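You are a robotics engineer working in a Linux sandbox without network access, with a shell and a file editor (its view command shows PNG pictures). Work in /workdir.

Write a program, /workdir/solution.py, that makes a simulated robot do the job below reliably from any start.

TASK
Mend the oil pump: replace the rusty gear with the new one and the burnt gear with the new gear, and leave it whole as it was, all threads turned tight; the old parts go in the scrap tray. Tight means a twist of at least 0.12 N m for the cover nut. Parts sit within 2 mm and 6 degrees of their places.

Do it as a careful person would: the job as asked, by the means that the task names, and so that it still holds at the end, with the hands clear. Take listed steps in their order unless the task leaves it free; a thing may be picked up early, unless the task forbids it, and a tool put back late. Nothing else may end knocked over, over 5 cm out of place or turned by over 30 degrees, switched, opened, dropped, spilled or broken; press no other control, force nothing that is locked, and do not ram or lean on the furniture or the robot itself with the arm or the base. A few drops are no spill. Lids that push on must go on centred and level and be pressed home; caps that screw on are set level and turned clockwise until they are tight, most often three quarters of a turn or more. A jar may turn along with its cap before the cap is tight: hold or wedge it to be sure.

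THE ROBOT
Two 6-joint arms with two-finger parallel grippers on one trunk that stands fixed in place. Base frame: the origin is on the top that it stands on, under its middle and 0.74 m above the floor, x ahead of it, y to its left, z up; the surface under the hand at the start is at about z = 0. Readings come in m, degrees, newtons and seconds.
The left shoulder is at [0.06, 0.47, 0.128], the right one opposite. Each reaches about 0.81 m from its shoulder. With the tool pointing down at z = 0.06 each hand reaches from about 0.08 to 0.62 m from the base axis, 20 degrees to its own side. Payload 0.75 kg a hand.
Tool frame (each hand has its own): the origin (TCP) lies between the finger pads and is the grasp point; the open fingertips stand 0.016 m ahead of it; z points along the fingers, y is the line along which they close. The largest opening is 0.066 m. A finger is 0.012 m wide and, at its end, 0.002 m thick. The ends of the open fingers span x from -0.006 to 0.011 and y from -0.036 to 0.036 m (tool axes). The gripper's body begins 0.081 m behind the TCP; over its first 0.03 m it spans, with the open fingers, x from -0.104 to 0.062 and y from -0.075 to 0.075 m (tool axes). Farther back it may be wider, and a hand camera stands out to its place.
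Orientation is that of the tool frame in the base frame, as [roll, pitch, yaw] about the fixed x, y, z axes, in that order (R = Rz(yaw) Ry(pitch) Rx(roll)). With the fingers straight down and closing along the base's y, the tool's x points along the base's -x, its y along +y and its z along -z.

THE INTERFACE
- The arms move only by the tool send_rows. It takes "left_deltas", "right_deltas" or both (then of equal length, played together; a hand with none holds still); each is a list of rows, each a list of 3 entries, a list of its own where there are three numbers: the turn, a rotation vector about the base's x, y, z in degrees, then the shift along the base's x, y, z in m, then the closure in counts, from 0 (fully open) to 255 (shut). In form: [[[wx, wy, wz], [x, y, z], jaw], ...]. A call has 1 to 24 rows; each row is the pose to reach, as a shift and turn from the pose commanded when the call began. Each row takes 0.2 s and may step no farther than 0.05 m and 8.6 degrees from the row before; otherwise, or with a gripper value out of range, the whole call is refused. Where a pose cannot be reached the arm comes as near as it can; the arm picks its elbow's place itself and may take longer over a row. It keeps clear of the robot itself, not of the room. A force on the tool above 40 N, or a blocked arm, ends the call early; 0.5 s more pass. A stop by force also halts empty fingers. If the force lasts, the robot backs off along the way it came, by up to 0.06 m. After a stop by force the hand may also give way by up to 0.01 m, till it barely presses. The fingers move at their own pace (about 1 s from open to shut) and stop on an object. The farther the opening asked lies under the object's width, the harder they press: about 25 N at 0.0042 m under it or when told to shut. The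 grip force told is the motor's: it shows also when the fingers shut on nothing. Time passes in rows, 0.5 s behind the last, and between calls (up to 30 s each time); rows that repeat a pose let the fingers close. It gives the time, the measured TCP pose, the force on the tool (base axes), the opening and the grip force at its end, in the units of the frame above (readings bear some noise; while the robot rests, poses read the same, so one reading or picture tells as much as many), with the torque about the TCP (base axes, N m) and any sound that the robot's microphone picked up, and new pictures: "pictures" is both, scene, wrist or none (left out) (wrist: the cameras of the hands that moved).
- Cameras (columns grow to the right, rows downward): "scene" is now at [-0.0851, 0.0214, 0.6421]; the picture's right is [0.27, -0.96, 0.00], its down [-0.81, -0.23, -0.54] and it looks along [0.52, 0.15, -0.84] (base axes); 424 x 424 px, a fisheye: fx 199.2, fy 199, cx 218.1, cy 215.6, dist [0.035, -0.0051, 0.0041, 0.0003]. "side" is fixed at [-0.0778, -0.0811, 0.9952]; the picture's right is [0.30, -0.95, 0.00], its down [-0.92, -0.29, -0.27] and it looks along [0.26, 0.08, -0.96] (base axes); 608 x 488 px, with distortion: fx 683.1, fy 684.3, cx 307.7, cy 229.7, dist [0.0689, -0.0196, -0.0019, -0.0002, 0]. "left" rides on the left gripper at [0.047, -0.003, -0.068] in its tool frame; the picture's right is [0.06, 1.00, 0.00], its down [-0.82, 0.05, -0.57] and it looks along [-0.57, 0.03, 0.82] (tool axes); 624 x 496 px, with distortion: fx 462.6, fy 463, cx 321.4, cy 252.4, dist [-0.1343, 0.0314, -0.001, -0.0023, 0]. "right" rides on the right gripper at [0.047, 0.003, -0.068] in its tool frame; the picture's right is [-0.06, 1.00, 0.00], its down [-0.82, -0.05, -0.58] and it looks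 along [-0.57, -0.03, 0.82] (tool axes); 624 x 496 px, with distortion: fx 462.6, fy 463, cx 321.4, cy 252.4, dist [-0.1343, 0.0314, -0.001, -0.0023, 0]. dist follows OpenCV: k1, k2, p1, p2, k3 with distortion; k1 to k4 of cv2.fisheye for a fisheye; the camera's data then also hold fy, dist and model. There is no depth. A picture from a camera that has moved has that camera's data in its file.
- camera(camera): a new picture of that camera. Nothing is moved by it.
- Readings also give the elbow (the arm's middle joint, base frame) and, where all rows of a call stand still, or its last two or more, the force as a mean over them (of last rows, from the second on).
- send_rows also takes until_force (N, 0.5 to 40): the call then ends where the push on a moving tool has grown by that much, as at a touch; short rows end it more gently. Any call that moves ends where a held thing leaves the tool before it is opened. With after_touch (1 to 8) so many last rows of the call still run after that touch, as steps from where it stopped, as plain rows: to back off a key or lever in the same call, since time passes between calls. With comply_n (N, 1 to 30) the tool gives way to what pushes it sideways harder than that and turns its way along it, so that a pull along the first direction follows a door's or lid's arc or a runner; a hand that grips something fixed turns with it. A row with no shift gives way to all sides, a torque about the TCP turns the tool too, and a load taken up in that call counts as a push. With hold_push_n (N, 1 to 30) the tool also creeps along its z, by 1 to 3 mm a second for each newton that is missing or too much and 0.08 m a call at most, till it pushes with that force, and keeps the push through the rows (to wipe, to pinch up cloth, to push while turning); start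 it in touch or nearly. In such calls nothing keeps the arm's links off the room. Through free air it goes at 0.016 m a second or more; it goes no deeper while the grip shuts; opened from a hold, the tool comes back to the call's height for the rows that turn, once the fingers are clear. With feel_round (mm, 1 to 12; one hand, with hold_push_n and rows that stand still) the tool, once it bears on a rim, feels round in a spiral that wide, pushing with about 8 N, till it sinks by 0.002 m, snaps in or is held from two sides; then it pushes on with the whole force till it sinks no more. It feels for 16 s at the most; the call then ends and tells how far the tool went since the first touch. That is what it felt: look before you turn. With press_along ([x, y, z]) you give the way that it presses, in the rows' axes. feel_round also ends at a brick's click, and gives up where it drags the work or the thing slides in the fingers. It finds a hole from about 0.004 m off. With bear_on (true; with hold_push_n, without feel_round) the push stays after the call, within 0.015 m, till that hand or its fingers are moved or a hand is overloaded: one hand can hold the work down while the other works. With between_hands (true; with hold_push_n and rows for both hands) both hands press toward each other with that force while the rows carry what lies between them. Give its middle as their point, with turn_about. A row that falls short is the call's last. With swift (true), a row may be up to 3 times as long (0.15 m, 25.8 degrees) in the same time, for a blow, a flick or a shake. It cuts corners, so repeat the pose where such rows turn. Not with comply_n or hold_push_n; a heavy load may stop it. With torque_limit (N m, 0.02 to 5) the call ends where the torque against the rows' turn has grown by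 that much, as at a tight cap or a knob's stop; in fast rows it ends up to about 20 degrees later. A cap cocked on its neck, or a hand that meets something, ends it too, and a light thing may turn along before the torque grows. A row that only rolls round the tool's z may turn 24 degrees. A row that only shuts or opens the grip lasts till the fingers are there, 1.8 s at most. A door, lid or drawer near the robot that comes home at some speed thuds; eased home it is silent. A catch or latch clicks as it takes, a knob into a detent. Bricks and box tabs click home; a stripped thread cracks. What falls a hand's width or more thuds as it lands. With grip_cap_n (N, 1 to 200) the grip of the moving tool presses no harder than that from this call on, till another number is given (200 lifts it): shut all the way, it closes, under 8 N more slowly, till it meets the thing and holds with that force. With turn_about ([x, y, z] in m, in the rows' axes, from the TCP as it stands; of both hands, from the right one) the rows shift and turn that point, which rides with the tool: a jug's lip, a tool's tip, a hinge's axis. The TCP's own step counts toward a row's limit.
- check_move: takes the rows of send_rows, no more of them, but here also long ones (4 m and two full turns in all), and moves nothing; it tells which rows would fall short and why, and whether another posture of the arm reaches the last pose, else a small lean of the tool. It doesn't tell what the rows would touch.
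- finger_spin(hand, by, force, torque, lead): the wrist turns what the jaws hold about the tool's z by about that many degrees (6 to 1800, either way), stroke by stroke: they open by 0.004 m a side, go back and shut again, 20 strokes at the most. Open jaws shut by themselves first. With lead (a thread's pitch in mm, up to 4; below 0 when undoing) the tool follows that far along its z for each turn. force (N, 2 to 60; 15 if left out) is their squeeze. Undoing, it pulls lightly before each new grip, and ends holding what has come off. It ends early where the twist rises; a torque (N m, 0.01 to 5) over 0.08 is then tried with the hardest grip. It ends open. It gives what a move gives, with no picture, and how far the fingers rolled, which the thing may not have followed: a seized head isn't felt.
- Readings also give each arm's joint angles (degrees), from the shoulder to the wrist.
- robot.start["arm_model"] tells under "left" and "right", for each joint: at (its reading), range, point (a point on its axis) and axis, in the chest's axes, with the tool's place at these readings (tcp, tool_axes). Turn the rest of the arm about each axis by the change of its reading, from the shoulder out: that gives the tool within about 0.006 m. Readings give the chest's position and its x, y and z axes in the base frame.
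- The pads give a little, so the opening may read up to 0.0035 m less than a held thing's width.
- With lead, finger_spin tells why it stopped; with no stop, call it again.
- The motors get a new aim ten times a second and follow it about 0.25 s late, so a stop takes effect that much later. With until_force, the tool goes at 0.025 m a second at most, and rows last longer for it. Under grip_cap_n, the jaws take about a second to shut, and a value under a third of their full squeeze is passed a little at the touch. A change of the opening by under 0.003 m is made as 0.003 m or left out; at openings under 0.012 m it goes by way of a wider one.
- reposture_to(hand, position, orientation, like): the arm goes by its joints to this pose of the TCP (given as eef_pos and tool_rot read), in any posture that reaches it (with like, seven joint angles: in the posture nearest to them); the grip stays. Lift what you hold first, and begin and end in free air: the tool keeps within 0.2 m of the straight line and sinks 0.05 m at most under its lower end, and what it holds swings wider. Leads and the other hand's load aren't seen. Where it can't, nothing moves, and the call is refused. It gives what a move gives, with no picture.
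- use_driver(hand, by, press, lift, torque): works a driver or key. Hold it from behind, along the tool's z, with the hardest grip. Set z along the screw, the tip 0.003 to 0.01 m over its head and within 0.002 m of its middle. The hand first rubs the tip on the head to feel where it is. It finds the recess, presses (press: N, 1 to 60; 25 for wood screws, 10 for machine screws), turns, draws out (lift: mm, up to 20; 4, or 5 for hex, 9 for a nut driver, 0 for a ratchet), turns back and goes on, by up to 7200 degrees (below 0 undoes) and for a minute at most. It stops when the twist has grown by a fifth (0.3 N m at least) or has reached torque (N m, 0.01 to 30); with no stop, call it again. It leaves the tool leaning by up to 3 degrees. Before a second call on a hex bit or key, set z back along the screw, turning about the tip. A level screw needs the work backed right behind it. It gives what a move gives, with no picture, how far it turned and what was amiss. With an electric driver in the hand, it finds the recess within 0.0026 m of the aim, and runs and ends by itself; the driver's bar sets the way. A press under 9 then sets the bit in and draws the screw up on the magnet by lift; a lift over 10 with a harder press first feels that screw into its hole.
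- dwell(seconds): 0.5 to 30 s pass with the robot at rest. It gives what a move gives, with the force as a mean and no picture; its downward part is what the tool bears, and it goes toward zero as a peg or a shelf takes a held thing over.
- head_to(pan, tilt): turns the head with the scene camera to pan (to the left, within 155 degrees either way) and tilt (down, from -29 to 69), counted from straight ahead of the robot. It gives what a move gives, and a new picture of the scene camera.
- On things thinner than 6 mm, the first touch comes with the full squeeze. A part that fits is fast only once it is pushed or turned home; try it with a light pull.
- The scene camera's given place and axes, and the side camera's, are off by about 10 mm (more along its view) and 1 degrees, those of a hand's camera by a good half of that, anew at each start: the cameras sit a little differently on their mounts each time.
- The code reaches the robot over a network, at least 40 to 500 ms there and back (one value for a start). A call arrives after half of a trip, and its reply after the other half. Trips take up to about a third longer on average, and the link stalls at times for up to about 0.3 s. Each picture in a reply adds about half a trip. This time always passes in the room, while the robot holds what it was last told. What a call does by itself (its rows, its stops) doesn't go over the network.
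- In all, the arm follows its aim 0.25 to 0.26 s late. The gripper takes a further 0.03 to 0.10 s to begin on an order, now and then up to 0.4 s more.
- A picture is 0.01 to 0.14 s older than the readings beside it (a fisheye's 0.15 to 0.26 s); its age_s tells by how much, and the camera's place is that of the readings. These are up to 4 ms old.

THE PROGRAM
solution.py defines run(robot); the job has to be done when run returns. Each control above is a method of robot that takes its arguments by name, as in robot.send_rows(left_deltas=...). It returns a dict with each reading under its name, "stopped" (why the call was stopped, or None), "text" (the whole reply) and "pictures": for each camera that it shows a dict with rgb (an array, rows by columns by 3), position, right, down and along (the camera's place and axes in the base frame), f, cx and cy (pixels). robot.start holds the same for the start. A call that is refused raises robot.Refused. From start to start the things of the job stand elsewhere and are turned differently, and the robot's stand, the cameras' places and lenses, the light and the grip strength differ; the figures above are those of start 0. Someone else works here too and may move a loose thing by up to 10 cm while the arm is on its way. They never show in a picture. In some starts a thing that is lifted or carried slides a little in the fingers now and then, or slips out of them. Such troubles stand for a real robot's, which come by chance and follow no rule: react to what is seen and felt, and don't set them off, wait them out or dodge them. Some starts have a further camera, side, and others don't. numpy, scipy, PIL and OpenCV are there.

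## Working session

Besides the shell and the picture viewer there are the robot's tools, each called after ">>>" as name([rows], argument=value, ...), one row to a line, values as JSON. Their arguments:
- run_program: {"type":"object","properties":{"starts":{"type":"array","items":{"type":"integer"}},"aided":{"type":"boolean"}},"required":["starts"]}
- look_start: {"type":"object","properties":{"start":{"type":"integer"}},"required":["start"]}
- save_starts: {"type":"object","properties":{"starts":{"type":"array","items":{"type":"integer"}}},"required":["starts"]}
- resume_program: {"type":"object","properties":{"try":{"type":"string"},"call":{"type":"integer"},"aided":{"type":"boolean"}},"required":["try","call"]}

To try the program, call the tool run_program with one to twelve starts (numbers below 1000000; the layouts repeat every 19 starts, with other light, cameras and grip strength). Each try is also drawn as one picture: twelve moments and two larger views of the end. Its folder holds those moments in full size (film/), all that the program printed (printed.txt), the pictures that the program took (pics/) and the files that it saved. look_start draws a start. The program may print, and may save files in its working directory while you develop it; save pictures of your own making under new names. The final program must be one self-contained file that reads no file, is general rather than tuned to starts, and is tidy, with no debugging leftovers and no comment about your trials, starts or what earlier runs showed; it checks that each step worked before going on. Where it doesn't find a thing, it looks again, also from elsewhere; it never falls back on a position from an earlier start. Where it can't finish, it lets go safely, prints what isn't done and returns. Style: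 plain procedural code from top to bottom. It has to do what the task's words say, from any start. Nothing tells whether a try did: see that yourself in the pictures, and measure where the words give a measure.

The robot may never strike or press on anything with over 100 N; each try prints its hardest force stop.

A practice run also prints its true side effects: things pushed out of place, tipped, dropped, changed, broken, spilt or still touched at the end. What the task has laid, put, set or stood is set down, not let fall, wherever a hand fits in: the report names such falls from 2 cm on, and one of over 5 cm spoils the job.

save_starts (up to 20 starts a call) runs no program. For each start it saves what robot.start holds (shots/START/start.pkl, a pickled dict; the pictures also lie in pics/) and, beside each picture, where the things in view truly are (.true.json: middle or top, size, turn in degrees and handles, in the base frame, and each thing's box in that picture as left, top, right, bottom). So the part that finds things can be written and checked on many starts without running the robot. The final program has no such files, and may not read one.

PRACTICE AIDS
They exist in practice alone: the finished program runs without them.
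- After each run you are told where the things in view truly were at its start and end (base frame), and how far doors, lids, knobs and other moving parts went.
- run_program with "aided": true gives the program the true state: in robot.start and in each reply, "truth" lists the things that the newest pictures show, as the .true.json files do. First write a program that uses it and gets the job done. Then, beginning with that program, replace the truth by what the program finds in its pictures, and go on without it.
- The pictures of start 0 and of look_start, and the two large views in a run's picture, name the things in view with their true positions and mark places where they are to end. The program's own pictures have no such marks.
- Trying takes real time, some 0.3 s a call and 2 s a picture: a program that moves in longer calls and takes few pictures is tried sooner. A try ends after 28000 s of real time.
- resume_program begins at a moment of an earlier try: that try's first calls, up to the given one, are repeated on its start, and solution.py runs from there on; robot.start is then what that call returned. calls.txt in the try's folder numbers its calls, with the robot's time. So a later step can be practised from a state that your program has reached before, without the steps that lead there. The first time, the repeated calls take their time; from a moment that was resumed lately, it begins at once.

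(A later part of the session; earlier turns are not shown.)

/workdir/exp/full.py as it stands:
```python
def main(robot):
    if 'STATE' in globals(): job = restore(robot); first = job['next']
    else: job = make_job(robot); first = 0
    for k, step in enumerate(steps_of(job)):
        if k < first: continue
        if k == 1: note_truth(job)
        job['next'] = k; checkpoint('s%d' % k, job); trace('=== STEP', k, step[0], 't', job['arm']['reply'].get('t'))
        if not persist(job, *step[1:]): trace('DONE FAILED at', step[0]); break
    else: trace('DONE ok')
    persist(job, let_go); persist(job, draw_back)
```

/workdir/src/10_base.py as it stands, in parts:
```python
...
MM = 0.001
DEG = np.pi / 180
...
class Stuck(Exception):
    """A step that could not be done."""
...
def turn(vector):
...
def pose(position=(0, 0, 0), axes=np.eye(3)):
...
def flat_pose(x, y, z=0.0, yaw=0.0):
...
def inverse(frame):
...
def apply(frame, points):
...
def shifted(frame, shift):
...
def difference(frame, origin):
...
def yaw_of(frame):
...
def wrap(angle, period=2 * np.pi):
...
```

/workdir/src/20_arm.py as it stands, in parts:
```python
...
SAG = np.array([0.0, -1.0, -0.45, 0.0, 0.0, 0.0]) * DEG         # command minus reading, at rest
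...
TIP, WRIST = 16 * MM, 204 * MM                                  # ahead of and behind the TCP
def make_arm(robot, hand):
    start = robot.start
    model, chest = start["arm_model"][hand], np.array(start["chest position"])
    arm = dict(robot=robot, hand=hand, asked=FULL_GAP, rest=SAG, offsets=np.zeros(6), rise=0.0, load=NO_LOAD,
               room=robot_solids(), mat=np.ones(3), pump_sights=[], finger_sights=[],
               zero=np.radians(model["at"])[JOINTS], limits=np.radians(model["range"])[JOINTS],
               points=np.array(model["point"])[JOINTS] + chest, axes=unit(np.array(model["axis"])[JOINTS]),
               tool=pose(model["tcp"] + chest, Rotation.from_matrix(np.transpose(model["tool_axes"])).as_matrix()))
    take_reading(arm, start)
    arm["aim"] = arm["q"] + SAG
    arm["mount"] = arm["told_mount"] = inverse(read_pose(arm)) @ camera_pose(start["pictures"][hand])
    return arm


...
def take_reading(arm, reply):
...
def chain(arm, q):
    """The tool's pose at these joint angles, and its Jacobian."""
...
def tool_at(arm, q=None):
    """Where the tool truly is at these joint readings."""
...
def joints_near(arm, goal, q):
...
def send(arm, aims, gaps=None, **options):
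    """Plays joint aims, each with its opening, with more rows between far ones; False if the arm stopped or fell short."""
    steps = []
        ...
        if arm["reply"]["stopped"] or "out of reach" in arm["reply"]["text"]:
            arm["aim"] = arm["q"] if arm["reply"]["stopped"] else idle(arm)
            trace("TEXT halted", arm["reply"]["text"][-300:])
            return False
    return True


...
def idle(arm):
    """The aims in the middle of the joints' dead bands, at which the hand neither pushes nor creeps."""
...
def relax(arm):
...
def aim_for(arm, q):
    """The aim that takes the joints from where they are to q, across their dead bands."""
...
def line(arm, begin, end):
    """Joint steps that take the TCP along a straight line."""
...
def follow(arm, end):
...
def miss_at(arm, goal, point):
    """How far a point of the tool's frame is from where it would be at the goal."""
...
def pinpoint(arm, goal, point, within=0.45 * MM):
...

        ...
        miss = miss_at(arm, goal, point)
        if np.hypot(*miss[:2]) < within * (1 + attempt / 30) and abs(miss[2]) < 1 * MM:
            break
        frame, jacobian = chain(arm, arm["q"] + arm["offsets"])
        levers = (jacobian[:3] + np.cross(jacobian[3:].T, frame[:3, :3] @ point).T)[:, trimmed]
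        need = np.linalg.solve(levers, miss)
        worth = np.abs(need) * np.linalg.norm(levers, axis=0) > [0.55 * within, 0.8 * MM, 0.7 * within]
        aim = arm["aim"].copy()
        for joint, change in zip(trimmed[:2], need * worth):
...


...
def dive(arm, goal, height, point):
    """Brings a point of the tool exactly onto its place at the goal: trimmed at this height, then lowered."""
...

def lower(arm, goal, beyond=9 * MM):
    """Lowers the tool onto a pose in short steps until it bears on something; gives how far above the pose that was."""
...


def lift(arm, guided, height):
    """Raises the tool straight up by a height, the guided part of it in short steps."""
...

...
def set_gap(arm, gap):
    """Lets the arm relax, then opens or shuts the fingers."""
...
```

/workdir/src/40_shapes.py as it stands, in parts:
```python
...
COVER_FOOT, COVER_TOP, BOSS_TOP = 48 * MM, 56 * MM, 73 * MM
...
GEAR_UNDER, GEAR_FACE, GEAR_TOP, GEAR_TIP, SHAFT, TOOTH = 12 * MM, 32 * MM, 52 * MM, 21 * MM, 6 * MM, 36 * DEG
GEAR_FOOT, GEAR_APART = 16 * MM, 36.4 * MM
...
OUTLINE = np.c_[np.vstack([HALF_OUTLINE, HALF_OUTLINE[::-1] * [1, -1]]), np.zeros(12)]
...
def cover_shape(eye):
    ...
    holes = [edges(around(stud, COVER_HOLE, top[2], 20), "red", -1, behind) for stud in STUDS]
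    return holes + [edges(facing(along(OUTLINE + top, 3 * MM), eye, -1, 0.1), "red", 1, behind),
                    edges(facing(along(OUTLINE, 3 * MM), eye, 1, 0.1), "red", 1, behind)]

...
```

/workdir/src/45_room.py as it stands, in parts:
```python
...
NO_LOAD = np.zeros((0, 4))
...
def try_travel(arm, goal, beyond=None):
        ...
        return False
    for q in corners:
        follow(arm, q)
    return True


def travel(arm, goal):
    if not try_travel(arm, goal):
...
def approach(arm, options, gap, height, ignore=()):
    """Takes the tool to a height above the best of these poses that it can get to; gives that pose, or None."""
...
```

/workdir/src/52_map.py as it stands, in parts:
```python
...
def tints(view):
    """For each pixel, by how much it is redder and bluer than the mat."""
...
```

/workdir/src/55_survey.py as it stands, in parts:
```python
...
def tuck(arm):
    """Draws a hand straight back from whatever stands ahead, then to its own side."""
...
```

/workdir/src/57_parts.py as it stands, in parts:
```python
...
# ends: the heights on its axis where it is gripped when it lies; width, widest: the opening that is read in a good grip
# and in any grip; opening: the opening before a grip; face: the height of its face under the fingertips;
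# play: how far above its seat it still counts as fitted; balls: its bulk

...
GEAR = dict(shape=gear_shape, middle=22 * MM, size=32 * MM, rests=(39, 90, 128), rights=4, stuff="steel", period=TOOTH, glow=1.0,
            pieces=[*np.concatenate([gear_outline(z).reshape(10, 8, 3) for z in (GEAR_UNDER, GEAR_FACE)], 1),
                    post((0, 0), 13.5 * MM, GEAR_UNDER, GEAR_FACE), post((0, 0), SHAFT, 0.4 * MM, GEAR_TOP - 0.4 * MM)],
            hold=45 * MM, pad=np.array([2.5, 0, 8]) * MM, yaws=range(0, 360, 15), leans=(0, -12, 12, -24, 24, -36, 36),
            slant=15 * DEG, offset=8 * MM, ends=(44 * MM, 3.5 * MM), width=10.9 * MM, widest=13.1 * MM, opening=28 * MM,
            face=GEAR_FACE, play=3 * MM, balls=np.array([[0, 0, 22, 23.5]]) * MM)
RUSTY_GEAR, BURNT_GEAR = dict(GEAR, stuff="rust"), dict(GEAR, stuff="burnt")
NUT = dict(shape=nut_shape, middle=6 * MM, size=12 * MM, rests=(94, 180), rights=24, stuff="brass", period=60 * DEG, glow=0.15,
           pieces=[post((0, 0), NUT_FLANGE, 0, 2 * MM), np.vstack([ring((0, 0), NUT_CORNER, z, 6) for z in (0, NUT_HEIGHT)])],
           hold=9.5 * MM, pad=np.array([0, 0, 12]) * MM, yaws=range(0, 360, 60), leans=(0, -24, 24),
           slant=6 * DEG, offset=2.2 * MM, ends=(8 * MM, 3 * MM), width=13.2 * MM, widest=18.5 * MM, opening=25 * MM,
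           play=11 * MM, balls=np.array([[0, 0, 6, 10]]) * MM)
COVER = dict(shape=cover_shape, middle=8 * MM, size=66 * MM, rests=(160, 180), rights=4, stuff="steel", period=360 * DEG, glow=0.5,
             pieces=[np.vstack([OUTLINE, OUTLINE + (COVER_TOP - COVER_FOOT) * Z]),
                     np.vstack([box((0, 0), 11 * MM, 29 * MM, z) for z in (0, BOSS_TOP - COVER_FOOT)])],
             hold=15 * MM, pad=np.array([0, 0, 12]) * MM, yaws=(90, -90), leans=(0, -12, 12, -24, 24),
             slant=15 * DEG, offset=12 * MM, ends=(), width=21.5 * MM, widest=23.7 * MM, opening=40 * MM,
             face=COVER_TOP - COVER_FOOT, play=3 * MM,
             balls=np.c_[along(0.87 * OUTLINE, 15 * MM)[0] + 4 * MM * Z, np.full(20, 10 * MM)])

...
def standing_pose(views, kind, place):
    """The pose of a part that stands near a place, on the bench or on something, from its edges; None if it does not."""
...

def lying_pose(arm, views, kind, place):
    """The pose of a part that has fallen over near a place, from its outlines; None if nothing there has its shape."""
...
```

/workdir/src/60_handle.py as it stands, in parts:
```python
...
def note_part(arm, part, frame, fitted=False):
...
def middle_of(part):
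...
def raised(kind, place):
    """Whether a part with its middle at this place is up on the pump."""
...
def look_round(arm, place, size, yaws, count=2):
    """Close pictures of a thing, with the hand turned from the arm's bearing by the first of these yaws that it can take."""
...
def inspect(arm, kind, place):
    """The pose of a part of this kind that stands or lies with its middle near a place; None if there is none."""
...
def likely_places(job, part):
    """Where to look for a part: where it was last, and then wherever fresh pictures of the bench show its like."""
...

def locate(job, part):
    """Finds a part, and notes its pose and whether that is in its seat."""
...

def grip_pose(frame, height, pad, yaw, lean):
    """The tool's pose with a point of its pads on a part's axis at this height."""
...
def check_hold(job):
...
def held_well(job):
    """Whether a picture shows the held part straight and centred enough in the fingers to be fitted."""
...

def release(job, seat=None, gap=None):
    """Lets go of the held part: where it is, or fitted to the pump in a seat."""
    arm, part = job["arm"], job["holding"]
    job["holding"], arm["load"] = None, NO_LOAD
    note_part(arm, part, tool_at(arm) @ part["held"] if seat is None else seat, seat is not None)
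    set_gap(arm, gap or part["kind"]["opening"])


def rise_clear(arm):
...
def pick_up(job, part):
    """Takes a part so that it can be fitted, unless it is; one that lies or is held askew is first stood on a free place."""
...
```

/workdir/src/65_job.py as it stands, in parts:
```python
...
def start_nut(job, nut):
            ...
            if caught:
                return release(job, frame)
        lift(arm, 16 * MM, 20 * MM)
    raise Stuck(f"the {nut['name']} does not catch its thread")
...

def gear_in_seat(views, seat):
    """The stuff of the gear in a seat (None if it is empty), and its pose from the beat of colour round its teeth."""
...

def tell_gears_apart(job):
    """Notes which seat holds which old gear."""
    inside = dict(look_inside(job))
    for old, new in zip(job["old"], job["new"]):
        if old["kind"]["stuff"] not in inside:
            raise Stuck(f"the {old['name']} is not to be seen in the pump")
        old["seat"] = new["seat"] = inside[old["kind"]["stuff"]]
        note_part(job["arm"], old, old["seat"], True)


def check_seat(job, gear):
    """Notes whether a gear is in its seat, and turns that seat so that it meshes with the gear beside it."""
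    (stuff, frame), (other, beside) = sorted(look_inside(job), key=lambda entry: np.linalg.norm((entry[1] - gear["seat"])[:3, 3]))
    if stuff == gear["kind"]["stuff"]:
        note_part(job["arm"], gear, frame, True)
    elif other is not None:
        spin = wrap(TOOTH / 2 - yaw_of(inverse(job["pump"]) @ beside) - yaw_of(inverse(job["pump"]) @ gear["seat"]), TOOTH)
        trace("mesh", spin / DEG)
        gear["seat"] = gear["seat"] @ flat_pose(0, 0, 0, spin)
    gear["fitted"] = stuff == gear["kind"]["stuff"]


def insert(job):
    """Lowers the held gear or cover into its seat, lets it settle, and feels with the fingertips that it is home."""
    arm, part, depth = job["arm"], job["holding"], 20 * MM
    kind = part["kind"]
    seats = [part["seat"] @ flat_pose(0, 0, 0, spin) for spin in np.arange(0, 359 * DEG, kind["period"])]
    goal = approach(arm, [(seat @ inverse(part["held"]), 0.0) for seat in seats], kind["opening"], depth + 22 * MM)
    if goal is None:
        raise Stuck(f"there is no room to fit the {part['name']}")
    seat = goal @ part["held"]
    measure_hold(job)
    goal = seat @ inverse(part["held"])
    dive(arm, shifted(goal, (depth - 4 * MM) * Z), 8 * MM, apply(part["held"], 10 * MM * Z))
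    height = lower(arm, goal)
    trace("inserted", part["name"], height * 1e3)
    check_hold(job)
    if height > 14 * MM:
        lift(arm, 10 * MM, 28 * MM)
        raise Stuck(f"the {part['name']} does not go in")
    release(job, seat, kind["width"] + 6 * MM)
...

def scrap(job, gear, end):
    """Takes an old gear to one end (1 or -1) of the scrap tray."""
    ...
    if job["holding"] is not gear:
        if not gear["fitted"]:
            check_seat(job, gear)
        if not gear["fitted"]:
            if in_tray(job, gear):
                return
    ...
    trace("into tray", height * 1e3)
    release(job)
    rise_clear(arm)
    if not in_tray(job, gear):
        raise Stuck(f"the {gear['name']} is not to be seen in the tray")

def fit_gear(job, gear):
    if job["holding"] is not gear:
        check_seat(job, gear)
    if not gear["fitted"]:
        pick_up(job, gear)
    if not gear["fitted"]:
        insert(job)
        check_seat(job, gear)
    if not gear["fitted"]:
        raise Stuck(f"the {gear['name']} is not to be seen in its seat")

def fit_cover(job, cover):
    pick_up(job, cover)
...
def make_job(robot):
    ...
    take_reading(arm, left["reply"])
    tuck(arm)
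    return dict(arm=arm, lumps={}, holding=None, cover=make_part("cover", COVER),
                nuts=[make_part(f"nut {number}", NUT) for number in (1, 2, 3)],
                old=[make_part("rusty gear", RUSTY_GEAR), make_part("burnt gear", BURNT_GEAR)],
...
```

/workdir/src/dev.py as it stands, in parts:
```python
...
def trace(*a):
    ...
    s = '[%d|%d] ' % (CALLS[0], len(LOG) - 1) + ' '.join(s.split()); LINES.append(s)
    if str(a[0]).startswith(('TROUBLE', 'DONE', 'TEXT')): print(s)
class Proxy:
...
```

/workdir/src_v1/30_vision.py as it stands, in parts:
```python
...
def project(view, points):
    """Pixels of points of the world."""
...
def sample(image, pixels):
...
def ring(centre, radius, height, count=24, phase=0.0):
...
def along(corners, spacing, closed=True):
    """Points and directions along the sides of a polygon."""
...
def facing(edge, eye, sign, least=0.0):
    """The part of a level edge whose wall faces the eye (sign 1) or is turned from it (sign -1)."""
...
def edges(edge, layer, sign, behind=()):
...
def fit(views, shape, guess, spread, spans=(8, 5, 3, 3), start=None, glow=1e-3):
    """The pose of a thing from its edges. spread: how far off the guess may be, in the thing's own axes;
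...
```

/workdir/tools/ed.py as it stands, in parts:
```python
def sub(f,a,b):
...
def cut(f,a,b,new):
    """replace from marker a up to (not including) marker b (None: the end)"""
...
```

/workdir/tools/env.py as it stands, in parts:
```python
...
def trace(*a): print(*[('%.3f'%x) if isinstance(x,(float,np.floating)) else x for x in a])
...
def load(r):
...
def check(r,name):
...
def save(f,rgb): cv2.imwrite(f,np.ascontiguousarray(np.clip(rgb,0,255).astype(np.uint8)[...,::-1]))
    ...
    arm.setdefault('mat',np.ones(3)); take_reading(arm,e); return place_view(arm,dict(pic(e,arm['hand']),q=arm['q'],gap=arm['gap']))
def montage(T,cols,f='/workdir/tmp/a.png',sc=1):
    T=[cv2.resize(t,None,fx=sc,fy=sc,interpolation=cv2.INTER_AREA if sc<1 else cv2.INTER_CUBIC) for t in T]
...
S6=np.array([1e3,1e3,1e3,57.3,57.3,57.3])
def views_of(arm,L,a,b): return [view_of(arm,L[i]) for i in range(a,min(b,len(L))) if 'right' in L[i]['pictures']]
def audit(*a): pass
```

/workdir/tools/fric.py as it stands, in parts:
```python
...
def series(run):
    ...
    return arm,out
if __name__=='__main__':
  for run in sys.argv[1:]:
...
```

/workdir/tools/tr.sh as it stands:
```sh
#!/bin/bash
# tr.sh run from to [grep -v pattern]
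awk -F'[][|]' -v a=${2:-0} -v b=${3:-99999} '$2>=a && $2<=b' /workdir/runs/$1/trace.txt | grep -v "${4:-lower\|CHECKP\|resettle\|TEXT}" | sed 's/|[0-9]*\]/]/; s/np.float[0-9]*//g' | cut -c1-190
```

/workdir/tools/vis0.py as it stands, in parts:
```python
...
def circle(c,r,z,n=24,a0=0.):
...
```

```bash
cd /workdir && python3 - <<'EOF'
exec(open('/workdir/tools/ed.py').read())
sub('20_arm.py','''rise=0.0, load=NO_LOAD,
''','''rise=0.0, load=NO_LOAD, adrift=False,
''')
sub('20_arm.py','''            arm["aim"] = arm["q"] if arm["reply"]["stopped"] else idle(arm)
            trace("TEXT halted", arm["reply"]["text"][-300:])
            return False
    return True
''','''            arm["aim"], arm["adrift"] = arm["q"] if arm["reply"]["stopped"] else idle(arm), True
            trace("TEXT halted", arm["reply"]["text"][-200:])
            return False
    return True


def restate(arm):
    """In free air, tells the robot the present aim as a whole pose: rows only give changes, and a stop moves their origin."""
    frame = chain(arm, arm["aim"])[0]
    take_reading(arm, arm["robot"].reposture_to(
        hand=arm["hand"], position=frame[:3, 3].tolist(), like=arm["reply"][arm["hand"] + "_joint angles"],
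        orientation=Rotation.from_matrix(frame[:3, :3]).as_euler("xyz", True).tolist()))
    arm["adrift"], arm["rest"] = False, SAG
''')
sub('45_room.py','''    for q in corners:
        follow(arm, q)
    return True
''','''    for q in corners:
        follow(arm, q)
    if arm["adrift"]:
        restate(arm)
    return True
''')
sub('65_job.py','''    tuck(arm)
    return dict''','''    tuck(arm)
    restate(arm)
    return dict''')
sub('20_arm.py','''        if np.hypot(*miss[:2]) < within * (1 + attempt / 30) and abs(miss[2]) < 1 * MM:
            break
''','''        if np.hypot(*miss[:2]) < within * (1 + attempt / 30) and abs(miss[2]) < 1 * MM:
            relax(arm)
            miss = miss_at(arm, goal, point)
            if np.hypot(*miss[:2]) < within * (1.3 + attempt / 30):
                trace("pinpoint", attempt, miss * 1e3)
                return
''')
cut('20_arm.py','def lower(','def lift(','''def lower(arm, goal, beyond=12 * MM):
    """Lowers the tool onto a pose in short steps until it bears on something; gives how far above the pose that was."""
    heights = [-miss_at(arm, goal, np.zeros(3))[2]] * 2
    for aimed in np.arange(heights[0] - 3 * MM, -beyond, -3 * MM):
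        free = send(arm, [aim_for(arm, joints_near(arm, shifted(goal, aimed * Z), arm["q"]))])
        heights.append(-miss_at(arm, goal, np.zeros(3))[2])
        trace("   lower", aimed * 1e3, miss_at(arm, goal, TIP * Z) * 1e3, arm["reply"]["right_ft_force"])
        if not free or heights[-1] - aimed > (4.5 * MM if heights[-3] - heights[-1] < 1 * MM else 7.5 * MM):
            break
    relax(arm)
    return heights[-1]


''')
# cover outline: only the top edge
sub('40_shapes.py','''    return holes + [edges(facing(along(OUTLINE + top, 3 * MM), eye, -1, 0.1), "red", 1, behind),
                    edges(facing(along(OUTLINE, 3 * MM), eye, 1, 0.1), "red", 1, behind)]''','''    return holes + [edges(facing(along(OUTLINE + top, 2.5 * MM), eye, -1, 0.1), "red", 1, behind)]''')
sub('57_parts.py','''def lying_pose(''','''def seated_pose(views, kind, seat):
    """The pose of a part that sits in a seat or is stuck above it, from its edges; None if there is none."""
    spins = np.linspace(0, kind["period"], 1 if kind is COVER else 4, endpoint=False)
    best = max((fit(views, kind["shape"], seat @ flat_pose(0, 0, rise, spin), [1 * MM, 1 * MM, 2 * MM, 0.02, 0.02, 0.1], (6, 4, 3, 3),
                    glow=kind["glow"] / 2) for rise in np.arange(0, 21, 4) * MM for spin in spins), key=lambda found: found["count"])
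    trace("seated", best["share"], best["count"], difference(best["pose"], seat) * S6)
    return best["pose"] if best["share"] > 0.55 and best["count"] > 30 and best["pose"][2, 3] > seat[2, 3] - 3 * MM else None


def lying_pose(''')
sub('57_parts.py','''face: the height of its face under the fingertips;
# play''','''
# play''')
sub('57_parts.py','face=GEAR_FACE, play=3 * MM','play=2 * MM')
sub('57_parts.py','''face=COVER_TOP - COVER_FOOT, play=3 * MM,
             balls''','play=2.5 * MM, balls')
cut('60_handle.py','def locate(','def grip_pose','''def look_at_seat(arm, kind, seat):
    return look_round(arm, apply(seat, kind["middle"] * Z), kind["size"], (-60, 60, 0, -30, 30, 120, -120))


def seen_at_seat(arm, part):
    """Whether pictures show a part in its seat or stuck above it; notes it there, and which of the two it is."""
    kind, seat = part["kind"], part["seat"]
    views = look_at_seat(arm, kind, seat)
    frame = seated_pose(views, kind, seat) if views else None
    if frame is not None:
        note_part(arm, part, frame, frame[2, 3] - seat[2, 3] < kind["play"])
    return frame is not None


def locate(job, part):
    """Finds a part that is not known to be fitted, and notes its pose."""
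    arm, kind = job["arm"], part["kind"]
    if part["pose"] is not None and raised(kind, middle_of(part)) and seen_at_seat(arm, part):
        return
    for place in likely_places(job, part):
        frame = inspect(arm, kind, place)
        if frame is None:
            continue
        note_part(arm, part, frame)
        for name, lump in list(job["lumps"].items()):
            if np.hypot(*(lump - middle_of(part))[:2]) < kind["size"] + 10 * MM:
                del job["lumps"][name], arm["room"][name]
        audit(job, part, "located")
        return
    raise Stuck(f"the {part['name']} is not to be found")


''')
sub('60_handle.py','''def release(job, seat=None, gap=None):
    """Lets go of the held part: where it is, or fitted to the pump in a seat."""
    arm, part = job["arm"], job["holding"]
    job["holding"], arm["load"] = None, NO_LOAD
    note_part(arm, part, tool_at(arm) @ part["held"] if seat is None else seat, seat is not None)
    set_gap(arm, gap or part["kind"]["opening"])
''','''def release(job):
    arm, part = job["arm"], job["holding"]
    job["holding"], arm["load"] = None, NO_LOAD
    note_part(arm, part, tool_at(arm) @ part["held"])
    set_gap(arm, part["kind"]["opening"])
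''')
sub('65_job.py','''                return release(job, frame)
''','''                release(job)
                return note_part(arm, nut, frame, True)
''')
cut('65_job.py','def gear_in_seat','def scrap(','''def tell_gears_apart(job):
    """Notes the seats of the old gears in the open pump: the rusty one is the redder."""
    arm, pump, found = job["arm"], job["pump"], []
    views = look_at_seat(arm, GEAR, pump @ flat_pose(0, 0, GEAR_FOOT))
    for side in (1, -1):
        seat = pump @ flat_pose(0, side * GEAR_APART / 2, GEAR_FOOT)
        frame = seated_pose(views, GEAR, seat) if views else None
        if frame is None:
            raise Stuck("the old gears are not to be seen in the pump")
        red, blue = np.median(sample(tints(views[0]), project(views[0], apply(seat, ring((0, 0), 11 * MM, GEAR_FACE)))[None])[0], 0)
        found.append((red - blue, flat_pose(*seat[:3, 3], yaw_of(frame))))
    for old, new, (_, seat) in zip(job["old"], job["new"], sorted(found, key=lambda entry: -entry[0])):
        old["seat"] = new["seat"] = seat
        note_part(arm, old, seat, True)


def mesh(job, gear):
    """Turns a gear's seat so that its teeth fall between those of the gear beside it."""
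    pump, beside = job["pump"], next(other["seat"] for other in job["new"] if other is not gear)
    views = look_at_seat(job["arm"], GEAR, pump @ flat_pose(0, 0, GEAR_FOOT))
    frame = seated_pose(views, GEAR, beside) if views else None
    if frame is not None:
        trace("mesh", wrap(TOOTH / 2 + 2 * yaw_of(pump) - yaw_of(frame) - yaw_of(gear["seat"]), TOOTH) / DEG)
        gear["seat"] = flat_pose(*gear["seat"][:3, 3], TOOTH / 2 + 2 * yaw_of(pump) - yaw_of(frame))


def insert(job):
    """Lowers the held gear or cover into its seat, lets it settle and looks that it is home."""
    arm, part, depth = job["arm"], job["holding"], 20 * MM
    seats = [part["seat"] @ flat_pose(0, 0, 0, spin) for spin in np.arange(0, 359 * DEG, part["kind"]["period"])]
    goal = approach(arm, [(seat @ inverse(part["held"]), 0.0) for seat in seats], part["kind"]["opening"], depth + 22 * MM)
    if goal is None:
        raise Stuck(f"there is no room to fit the {part['name']}")
    seat = goal @ part["held"]
    for _ in range(3):
        if not held_well(job):
            raise Stuck(f"the {part['name']} has slid in the fingers")
        goal = seat @ inverse(part["held"])
        dive(arm, shifted(goal, (depth - 4 * MM) * Z), 8 * MM, apply(part["held"], 10 * MM * Z))
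        height = lower(arm, goal)
        trace("inserted", part["name"], height * 1e3)
        check_hold(job)
        if height < 14 * MM:
            release(job)
            rise_clear(arm)
            if seen_at_seat(arm, part) and part["fitted"]:
                return
            break
        lift(arm, 10 * MM, 22 * MM)
    raise Stuck(f"the {part['name']} does not go home")


''')
sub('65_job.py','''        if not gear["fitted"]:
            check_seat(job, gear)
        if not gear["fitted"]:
            if in_tray''','''        if not gear["fitted"]:
            if in_tray''')
cut('65_job.py','def fit_gear','def fit_cover','''def fit_gear(job, gear):
    if job["holding"] is None:
        mesh(job, gear)
    pick_up(job, gear)
    if not gear["fitted"]:
        insert(job)


''')
EOF
python3 tools/build.py exp/full.py
cat > tmp/q.py <<'EOF'
exec(open('tools/env.py').read())
L=load('024_start0'); job=check('024_start0','s7'); arm=job['arm']; pump=job['pump']
for i,p in ((1039,(129.7,-184.7)),(1096,(127.8,-184.6))):
    V=views_of(arm,L,i-8,i+1)[-2:]
    f=standing_pose(V,COVER,np.r_[np.array(p)-[6,0],8]*MM); print(i, None if f is None else apply(f,[.006,0,.0125])*1e3)
V=views_of(arm,L,36,66)
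seated_pose(V[-9::4][:2],COVER,job['cover']['seat']);seated_pose(V[-8::4][:2],COVER,job['cover']['seat'])
print('open pump'); V=views_of(arm,L,435,442)[-2:]; seated_pose(V,COVER,job['cover']['seat'])
V=views_of(arm,L,482,489)[-2:]
for s in (1,-1): seated_pose(V,GEAR,pump@flat_pose(0,s*GEAR_APART/2,GEAR_FOOT))
print('nut'); V=views_of(arm,L,1190,1199)[-2:]
seated_pose(V,NUT,job['nuts'][0]['seat'])
EOF
python3 tmp/q.py; sed -i 's/        if e\[.tag.\]!=.send_rows. or/        if e["tag"]=="reposture_to": take_reading(arm,e); aim=solve(arm,pose(e["args"]["position"],Rotation.from_euler("xyz",e["args"]["orientation"],True).as_matrix()),arm["q"])\n&/' tools/fric.py
```

```text
standing 0.917 264 -0.164 0.049
1039 [ 129.62 -184.81   12.33]
standing 0.938 273 -0.135 0.053
1096 [ 127.77 -184.58   12.36]
seated 0.577 127 [ 0.29  0.07 -0.39 -0.77 -0.03 -0.2 ]
seated 0.510 132 [-0.59 -0.16 -0.09  0.18 -0.55  0.05]
open pump
seated 0.266 78 [ 0.53  0.25  5.3  -0.21 -0.05  0.17]
seated 0.306 89 [-0.11  0.36  3.4   0.85 -0.17  9.88]
seated 0.805 244 [-0.37 -0.25  0.15 -0.03  0.09  0.91]
nut
seated 1.000 171 [ 0.66  0.19  8.03 -0.24 -0.8  58.8 ]
```

>>> run_program(starts=[0,13], aided=true)

```text
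start 0: the program ran to its end; ended at 1500 s after 1162 calls; force stops 1, the hardest at 40 N; side effects: none; picture: runs/027_start0/film.png
truly, at the start (base frame, m): new gear middle [0.151, -0.031, 0.026], turned 170.0 degrees; new gear middle [0.433, -0.229, 0.02], turned 92.0 degrees; pump cover middle [0.286, -0.02, 0.061], turned -90.0 degrees; cover nut middle [0.25, 0.027, 0.063], turned -90.0 degrees; cover nut middle [0.25, -0.067, 0.063], turned -90.0 degrees; cover nut middle [0.322, -0.02, 0.063], turned -90.0 degrees; scrap tray top [0.248, 0.192, 0.004], turned -53.0 degrees; leaflet middle [0.513, 0.06, 0.133], turned -95.0 degrees; gear rack middle [0.344, -0.24, 0.01], turned -90.0 degrees; scrap tray middle [0.248, 0.192, 0.014], turned -53.0 degrees; spanner middle [0.55, -0.42, 0.004], turned -30.0 degrees
truly, at the end (base frame, m): new gear middle [0.28, -0.038, 0.042], turned 149.0 degrees; new gear middle [0.28, -0.002, 0.042], turned 124.0 degrees; pump cover middle [0.286, -0.02, 0.061], turned -90.0 degrees; cover nut middle [0.25, 0.027, 0.063], turned -43.0 degrees; cover nut middle [0.171, -0.093, 0.007], turned 9.0 degrees; cover nut middle [0.219, -0.144, 0.007], turned -131.0 degrees; rusty gear middle [0.232, 0.23, 0.027], turned -152.0 degrees; burnt gear middle [0.27, 0.175, 0.027], turned -78.0 degrees; scrap tray top [0.248, 0.192, 0.004], turned -53.0 degrees; gear rack middle [0.344, -0.24, 0.01], turned -90.0 degrees; scrap tray middle [0.248, 0.192, 0.014], turned -53.0 degrees; spanner middle [0.55, -0.42, 0.004], turned -30.0 degrees
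the hardest at 40 N stopped in row 8 (right hand): the held thing left the tool; the commanded pose is now the measured one
Trouble: the fingers are not on the nut 1.
[991|991] TROUBLE the fingers are not on the nut 1 stopped in row 8 (right hand): the held thing left the tool; the commanded pose is now the measured one
[1035|1035] TEXT halted 0, 1.0, 0.0], [0.0, 0.0, 1.0]] head pan, tilt: [-5.1, 49.9] stops so far: 1, the hardest at 40 N stopped in row 8 (right hand): the held thing left the tool; the commanded pose is now the measured one
Trouble: the fingers are not on the nut 1.
[1035|1035] TROUBLE the fingers are not on the nut 1 stopped in row 8 (right hand): the held thing left the tool; the commanded pose is now the measured one
[1073|1073] TEXT halted 0, 1.0, 0.0], [0.0, 0.0, 1.0]] head pan, tilt: [-5.1, 49.9] stops so far: 1, the hardest at 40 N stopped in row 8 (right hand): the held thing left the tool; the commanded pose is now the measured one
Trouble: the fingers are not on the nut 1.
[1073|1073] TROUBLE the fingers are not on the nut 1 stopped in row 8 (right hand): the held thing left the tool; the commanded pose is now the measured one
[1104|1104] TEXT halted 0, 1.0, 0.0], [0.0, 0.0, 1.0]] head pan, tilt: [-5.1, 49.9] stops so far: 1, the hardest at 40 N stopped in row 6 (right hand): the held thing left the tool; the commanded pose is now the measured one
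Trouble: the fingers are not on the nut 1.
[1104|1104] TROUBLE the fingers are not on the nut 1 stopped in row 6 (right hand): the held thing left the tool; the commanded pose is now the measured one
[1128|1128] TEXT halted 0, 1.0, 0.0], [0.0, 0.0, 1.0]] head pan, tilt: [-5.1, 49.9] stops so far: 1, the hardest at 40 N stopped in row 8 (right hand): the held thing left the tool; the commanded pose is now the measured one
Trouble: the fingers are not on the nut 1.
[1128|1128] TROUBLE the fingers are not on the nut 1 stopped in row 8 (right hand): the held thing left the tool; the commanded pose is now the measured one
[1153|1153] TEXT halted 0, 1.0, 0.0], [0.0, 0.0, 1.0]] head pan, tilt: [-5.1, 49.9] stops so far: 1, the hardest at 40 N stopped in row 8 (right hand): the held thing left the tool; the commanded pose is now the measured one
Trouble: the fingers are not on the nut 1.
[1153|1153] TROUBLE the fingers are not on the nut 1 stopped in row 8 (right hand): the held thing left the tool; the commanded pose is now the measured one
[1153|1153] DONE FAILED at fit and tighten the nut 1

start 13: the program ran to its end; ended at 1717 s after 1024 calls; force stops 1, the hardest at 47 N; side effects: none; picture: runs/027_start13/film.png
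truly, at the start (base frame, m): new gear middle [0.162, -0.172, 0.026], turned -114.0 degrees; new gear middle [0.11, -0.321, 0.026], turned 19.0 degrees; pump cover middle [0.186, -0.07, 0.061], turned -90.0 degrees; cover nut middle [0.15, -0.023, 0.063], turned -90.0 degrees; cover nut middle [0.15, -0.117, 0.063], turned -90.0 degrees; cover nut middle [0.222, -0.07, 0.063], turned -90.0 degrees; scrap tray top [0.06, 0.172, 0.004], turned -69.0 degrees; leaflet middle [0.448, -0.141, 0.133], turned -98.0 degrees; gear rack middle [0.245, -0.29, 0.01], turned -90.0 degrees; scrap tray middle [0.06, 0.172, 0.014], turned -69.0 degrees; spanner middle [0.45, -0.47, 0.004], turned -30.0 degrees
truly, at the end (base frame, m): new gear middle [0.162, -0.172, 0.026], turned -114.0 degrees; new gear middle [0.11, -0.321, 0.026], turned 19.0 degrees; pump cover middle [-0.03, -0.154, 0.013], turned -61.0 degrees; cover nut middle [0.068, -0.154, 0.007], turned 89.0 degrees; cover nut middle [0.095, -0.194, 0.007], turned -72.0 degrees; cover nut middle [0.131, -0.234, 0.007], turned -31.0 degrees; rusty gear middle [0.052, 0.199, 0.027], turned -118.0 degrees; burnt gear middle [0.18, -0.088, 0.042], turned -71.0 degrees; scrap tray top [0.06, 0.172, 0.004], turned -69.0 degrees; gear rack middle [0.245, -0.29, 0.01], turned -90.0 degrees; spanner middle [0.45, -0.47, 0.004], turned -30.0 degrees; leaflet middle [0.448, -0.141, 0.133], turned -98.0 degrees; scrap tray middle [0.06, 0.172, 0.014], turned -69.0 degrees
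[334|334] TEXT halted 0] stops so far: 1, the hardest at 47 N stopped in row 1 (right hand): the force on the tool passed its limit at 47 N (the readings are from after the stop); the commanded pose is now the measured one
Trouble: the rusty gear is not to be seen in the tray.
[439|439] TROUBLE the rusty gear is not to be seen in the tray None
Trouble: the rusty gear is not to be found.
[522|522] TROUBLE the rusty gear is not to be found None
Trouble: the rusty gear is not to be found.
[605|605] TROUBLE the rusty gear is not to be found None
Trouble: the rusty gear is not to be found.
[688|688] TROUBLE the rusty gear is not to be found None
Trouble: the rusty gear is not to be found.
[771|771] TROUBLE the rusty gear is not to be found None
Trouble: the rusty gear is not to be found.
[854|854] TROUBLE the rusty gear is not to be found None
Trouble: the rusty gear is not to be found.
[937|937] TROUBLE the rusty gear is not to be found None
Trouble: the rusty gear is not to be found.
[1020|1020] TROUBLE the rusty gear is not to be found None
[1020|1020] DONE FAILED at put the rusty gear in the scrap tray
```

```bash
cd /workdir && sed -i "s/if str(a\[0\]).startswith(('TROUBLE', 'DONE', 'TEXT')): print(s)/if str(a[0]).startswith('DONE'): print(s)/" src/dev.py; tools/tr.sh 027_start0 820 1010 "lower\|CHECKP\|resettle\|strokes\|standing" | cut -c1-200;  tools/tr.sh 027_start13 300 440 "CHECKP\|resettle\|strokes\|standing\|pull" | cut -c1-170
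```

```text
[820] seated 0.808 235 [ 0.72 -0.25 -0.18 0.18 -0.33 -0.02]
[820] === STEP 11 fit and tighten the nut 1 t 1065.500
[826] AUDIT located nut 1 at [ 265.07 -146.25 5.44] err [1.6 0.2 1.6] tilt 0/0
[831] hover nut 1 0.944 84 [-0.79 0.42 -0.49 0. 0.01 0.02]
[837] gripped nut 1 tip [ 264.48 -146.08 3.6 ] yaw 159.4 tilt 0.1 gap 13.1 24.600 F [1.5, 2.4, 1.7] Mz 0.000 None
[839] hold nut 1 0.983 59 [-0.65 -0.07 0.41 0.15 -0.88 0.08] 13.100
[839] AUDIT held nut 1 at [ 262. -148.01 32.91] err [ 2.7 -0.1 2.1] tilt 1/1
[839] held well? [-0.78 -0.05 0.06] 0.864
[842] LAG [ 0.18 1.37 -2.2 -0.06 1.06 0.27] [-3.3, -9.6, -1.9]
[843] hold nut 1 0.915 54 [ 0.06 -0.08 -0.04 0.15 -0.16 -0.73] 13.100
[843] AUDIT held nut 1 at [244.91 24.68 91.19] err [-0.3 -1. 0.8] tilt 1/0
[843] held well? [-0.7 -0.11 0.03] 1.039
[844] LAG [-0.01 0.32 1.3 -0.01 -0.49 -0.04] [1.2, 1.9, 2.5]
[860] pinpoint 10 [0.23 0.48 0.11]
[863] hold nut 1 0.932 55 [-1.45 0.04 0.1 -0.11 -0.24 1.48] 13.100
[863] AUDIT held nut 1 at [245.28 28.99 69.7 ] err [ 0.3 -1.3 0.3] tilt 1/0
[863] on stud [-0.35 1.42 -0.3 ]
[865] pull 3.402 13.600
[866] TEXT halted 28] chest axes: [[1.0, 0.0, 0.0], [0.0, 1.0, 0.0], [0.0, 0.0, 1.0]] head pan, tilt: [-5.1, 49.9] stopped in row 2 (right hand): the held thing left the tool; the commanded 
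[866] pull 11.398 0.000
[867] pull 27.968 0.000
[867] TROUBLE the nut 1 slipped out of the fingers None
[871] LAG [ 0.33 -0.65 2.59 -0.26 -1.45 -0.21] [3.0, 8.6, 0.1]
[877] seated 0.957 155 [ 0.47 0.5 7.96 0.12 -0.29 61.75]
[897] pinpoint 10 [-0.03 0.45 -0.93]
[909] twist 0.070 13.100
[950] TEXT halted 9] stops so far: 1, the hardest at 40 N stopped in row 8 (right hand): the force on the tool passed its limit at 40 N (the readings are from after the stop); the commanded 
[950] TROUBLE the fingers are not on the nut 1 stopped in row 8 (right hand): the force on the tool passed its limit at 40 N (the readings are from after the stop); the commanded pose is now
[964] seated 0.955 170 [ 0.14 0.47 0.76 0.59 0.36 -11.11]
[989] pinpoint 9 [ 0.08 0.5 -0.62]
[991] TEXT halted 0, 1.0, 0.0], [0.0, 0.0, 1.0]] head pan, tilt: [-5.1, 49.9] stops so far: 1, the hardest at 40 N stopped in row 8 (right hand): the held thing left the tool; the commanded 
[991] TROUBLE the fingers are not on the nut 1 stopped in row 8 (right hand): the held thing left the tool; the commanded pose is now the measured one
[999] LAG [-0.06 -0.7 1.35 -0.27 -0.57 0.12] [3.4, 10.6, 2.1]
[1005] seated 0.955 170 [ 0.08 0.52 1.09 0.59 -0.31 47.48]
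[320] free after 19 [-0.6 -0.38 21.48]
[325] hold nut 3 0.949 56 [-0.66 0.25 0.24 0.18 -0.96 0.7 ] 13.000
[325] AUDIT held nut 3 at [ 126.6 -229.08 38.75] err [-0.8 -0.8 1.2] tilt 2/1
[327] lower 9.487 [ 0.48 -0.12 -9.96] [0.0, 0.3, 2.9]
[328] lower 6.487 [-0.97 0.04 -5.98] [0.0, 2.1, 2.2]
[329] lower 3.487 [-0.95 -0.15 -3.29] [-0.6, 0.2, 3.0]
[330] lower 0.487 [-0.76 0.77 -0.29] [-0.1, 1.3, 2.7]
[331] lower -2.513 [-0.83 0.23 1.18] [-1.5, -1.1, 10.3]
[332] lower -5.513 [-1.2 -0.41 1.97] [-2.5, -5.6, 20.9]
[333] lower -8.513 [-1.52 -1.23 4.14] [-0.9, -7.5, 23.2]
[334] TEXT halted 0] stops so far: 1, the hardest at 47 N stopped in row 1 (right hand): the force on the tool passed its limit at 47 N (the readings are from after the s
[334] lower -11.513 [-1.42 -1.23 4.24] [-1.0, -1.0, -0.1]
[335] set down nut 3 [ 129. -231. 0.] tilt 0.000 lean 0.000 height -4.242
[337] === STEP 4 take off the cover t 641.800
[357] gripped cover tip [177.41 -64.3 59.23] yaw 91.1 tilt 0.5 gap 21.6 32.600 F [1.7, 1.5, 0.7] Mz -0.040 None
[372] hold cover 0.905 57 [-0.03 -0.04 0.16 0.59 -0.25 0.09] 21.600
[372] AUDIT held cover at [ -31.65 -154.42 40.57] err [-0.9 0.6 1.4] tilt 1/0
[374] lower 12.400 [ 0.24 0.97 -12.69] [-0.6, -0.3, 0.5]
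[375] lower 9.400 [-0.21 1.89 -9.55] [1.5, -4.1, -1.6]
[376] lower 6.400 [ 0.24 0.32 -6.78] [0.8, -2.5, -1.3]
[377] lower 3.400 [ 0.28 -1.04 -4.93] [-0.9, -0.6, 0.7]
[378] lower 0.400 [ 0.12 -1.01 -2.34] [-1.6, -0.4, 1.0]
[379] lower -2.600 [ 0.19 -0.96 0.24] [-0.4, 1.1, 0.1]
[380] lower -5.600 [-0.24 -0.78 1.34] [0.3, -2.3, 12.3]
[381] lower -8.600 [ 0.24 -1.43 1.52] [2.5, -4.6, 19.8]
[382] lower -11.600 [ 0.61 -2.59 1.9 ] [3.6, -9.0, 25.5]
[383] set down cover [ -36. -159. 0.] tilt 0.000 lean 0.455 height -1.900
[385] === STEP 5 tell the old gears apart t 702.100
[393] seated 0.931 271 [-0.14 -0.24 0.15 -0.22 0.05 18.01]
[393] seated 0.853 256 [-0.2 0.01 0.23 -0.1 0.14 -0.02]
[393] === STEP 6 put the rusty gear in the scrap tray t 717.500
[406] gripped rusty gear tip [175.51 -47.06 53.63] yaw 123.9 tilt 0.4 gap 11.0 32.700 F [-1.1, -4.5, 0.2] Mz 0.010 None
[420] tray check 473 466 0 948
[421] LAG [-0.28 0.4 1.21 0.73 -0.8 -0.54] [-0.3, -0.8, 0.4]
[426] lower 8.916 [ -1.59 0.4 -10.24] [-0.3, 2.8, -0.9]
[427] lower 5.916 [ 0.31 0.38 -10.31] [-0.5, -4.1, -0.3]
[428] lower 2.916 [ 1.11 0.06 -8.95] [0.2, -0.1, 0.6]
[429] lower -0.084 [-0.34 -0.18 -6.71] [0.0, -0.7, 0.6]
[430] lower -3.084 [-0.32 0.3 -3.36] [-0.3, -0.4, 0.7]
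[431] lower -6.084 [ 0.59 -0.37 -1.15] [-0.8, -0.1, 1.2]
[432] lower -9.084 [ 0.39 -0.28 0.88] [-0.7, -8.4, 2.8]
[433] into tray -0.987
[435] LAG [ 0. -0.1 -1.42 -0.52 0.94 0.48] [-0.4, 1.7, -4.1]
[435] tray None [0. 0.] 0
[435] tray None [0. 0.] 0
[435] tray None [0. 0.] 0
[435] tray None [0. 0.] 0
[435] tray None [0. 0.] 0
[439] tray [ 51.67 176.07] [93.98 63.62] 1
[439] in tray rusty gear [0.]
[439] TROUBLE the rusty gear is not to be seen in the tray None
[440] tray None [0. 0.] 0
[440] tray None [0. 0.] 0
[440] tray None [0. 0.] 0
[440] tray None [0. 0.] 0
[440] tray None [0. 0.] 0
```

```bash
cd /workdir && cat > tmp/q.py <<'EOF'
import sys; sys.argv=['x']
exec(open('tools/fric.py').read().split("if __name__")[0])
def levers(arm,q):
    tool,J=chain(arm,q); w=apply(tool,-WRIST*Z)
    ch=q-arm['zero']; el=arm['points'][1]+turn(arm['axes'][0]*ch[0])@turn(arm['axes'][1]*ch[1])@(arm['points'][2]-arm['points'][1])
    u=np.cross(J[3:,1],Z); u=u*np.sign(u@(w-arm['points'][1]))
    return np.array([(el-arm['points'][1])@u,(w-el)@u,(tool[:3,3]-w)@u])
W=np.full((900,1500,3),255,np.uint8)
for k,run in enumerate(('027_start0','027_start13')):
    arm,S=series(run); S=[s for s in S if 8<s['i']<(860 if k==0 else 1020) and not 330<s['i']<345]
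    for j in range(6):
        rows=[s for s in S if abs(s['q'][j]-s['q0'][j])>1.5*DEG and abs(s['aim'][j]-s['q'][j])<4*DEG and s['last'][j]*(s['q'][j]-s['q0'][j])>0]
        y=np.array([s['aim'][j]-s['q'][j] for s in rows])/DEG
        Lv=np.array([levers(arm,s['q']) for s in rows]); v=np.array([s['last'][j] for s in rows])/DEG
        Xm=np.c_[np.sign(v),v,np.ones(len(v)),Lv]
        c=np.linalg.lstsq(Xm,y,rcond=None)[0]
        print(run,j,len(y),'sign,vel,1,levers',c.round(2),'sd %.2f'%np.std(y-Xm@c))
        if j in(1,2,4):
            x0=250+500*(1,2,4).index(j); y0=225+450*k; cv2.line(W,(x0-230,y0),(x0+230,y0),(0,0,0)); cv2.line(W,(x0,y0-200),(x0,y0+200),(0,0,0))
            for d in(-2,-1,1,2): cv2.line(W,(x0-230,y0+80*d),(x0+230,y0+80*d),(210,210,210))
            for a,b,s in zip(v,y-Xm[:,2:]@c[2:],rows): cv2.circle(W,(int(x0+30*a),int(y0-80*b)),2,(255,0,0) if s['n']>2 else (0,0,255),-1)
save('tmp/a.png',W)
EOF
python3 tmp/q.py
```

```text
027_start0 0 70 sign,vel,1,levers [ 0.15 -0.05  1.11  0.29 -3.96 -0.2 ] sd 0.14
027_start0 1 101 sign,vel,1,levers [ 0.65  0.04 -1.   -2.92  2.04 -1.7 ] sd 0.22
027_start0 2 105 sign,vel,1,levers [ 0.16  0.13  0.09 -0.76 -2.58 -0.03] sd 0.35
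027_start0 3 20 sign,vel,1,levers [-0.05  0.15 -0.34  0.69  0.97 -0.63] sd 0.12
027_start0 4 122 sign,vel,1,levers [ 0.06  0.04  0.31  1.05 -0.94 -1.77] sd 0.30
027_start0 5 177 sign,vel,1,levers [ 0.18  0.01  0.34 -0.25 -1.11 -0.96] sd 0.19
027_start13 0 215 sign,vel,1,levers [ 0.11  0.03 -0.28 -0.18  0.95 -0.29] sd 0.24
027_start13 1 185 sign,vel,1,levers [ 0.61  0.02 -1.06 -4.31  2.33 -0.33] sd 0.25
027_start13 2 202 sign,vel,1,levers [ 0.31  0.04 -0.55 -0.28  0.47  1.63] sd 0.33
027_start13 3 33 sign,vel,1,levers [ 0.    0.11  1.47  0.85 -5.28 -1.72] sd 0.10
027_start13 4 126 sign,vel,1,levers [ 0.09  0.07 -0.17 -0.31  0.78 -1.1 ] sd 0.26
027_start13 5 219 sign,vel,1,levers [ 0.21  0.01  0.32  0.32 -1.35 -0.44] sd 0.19
```

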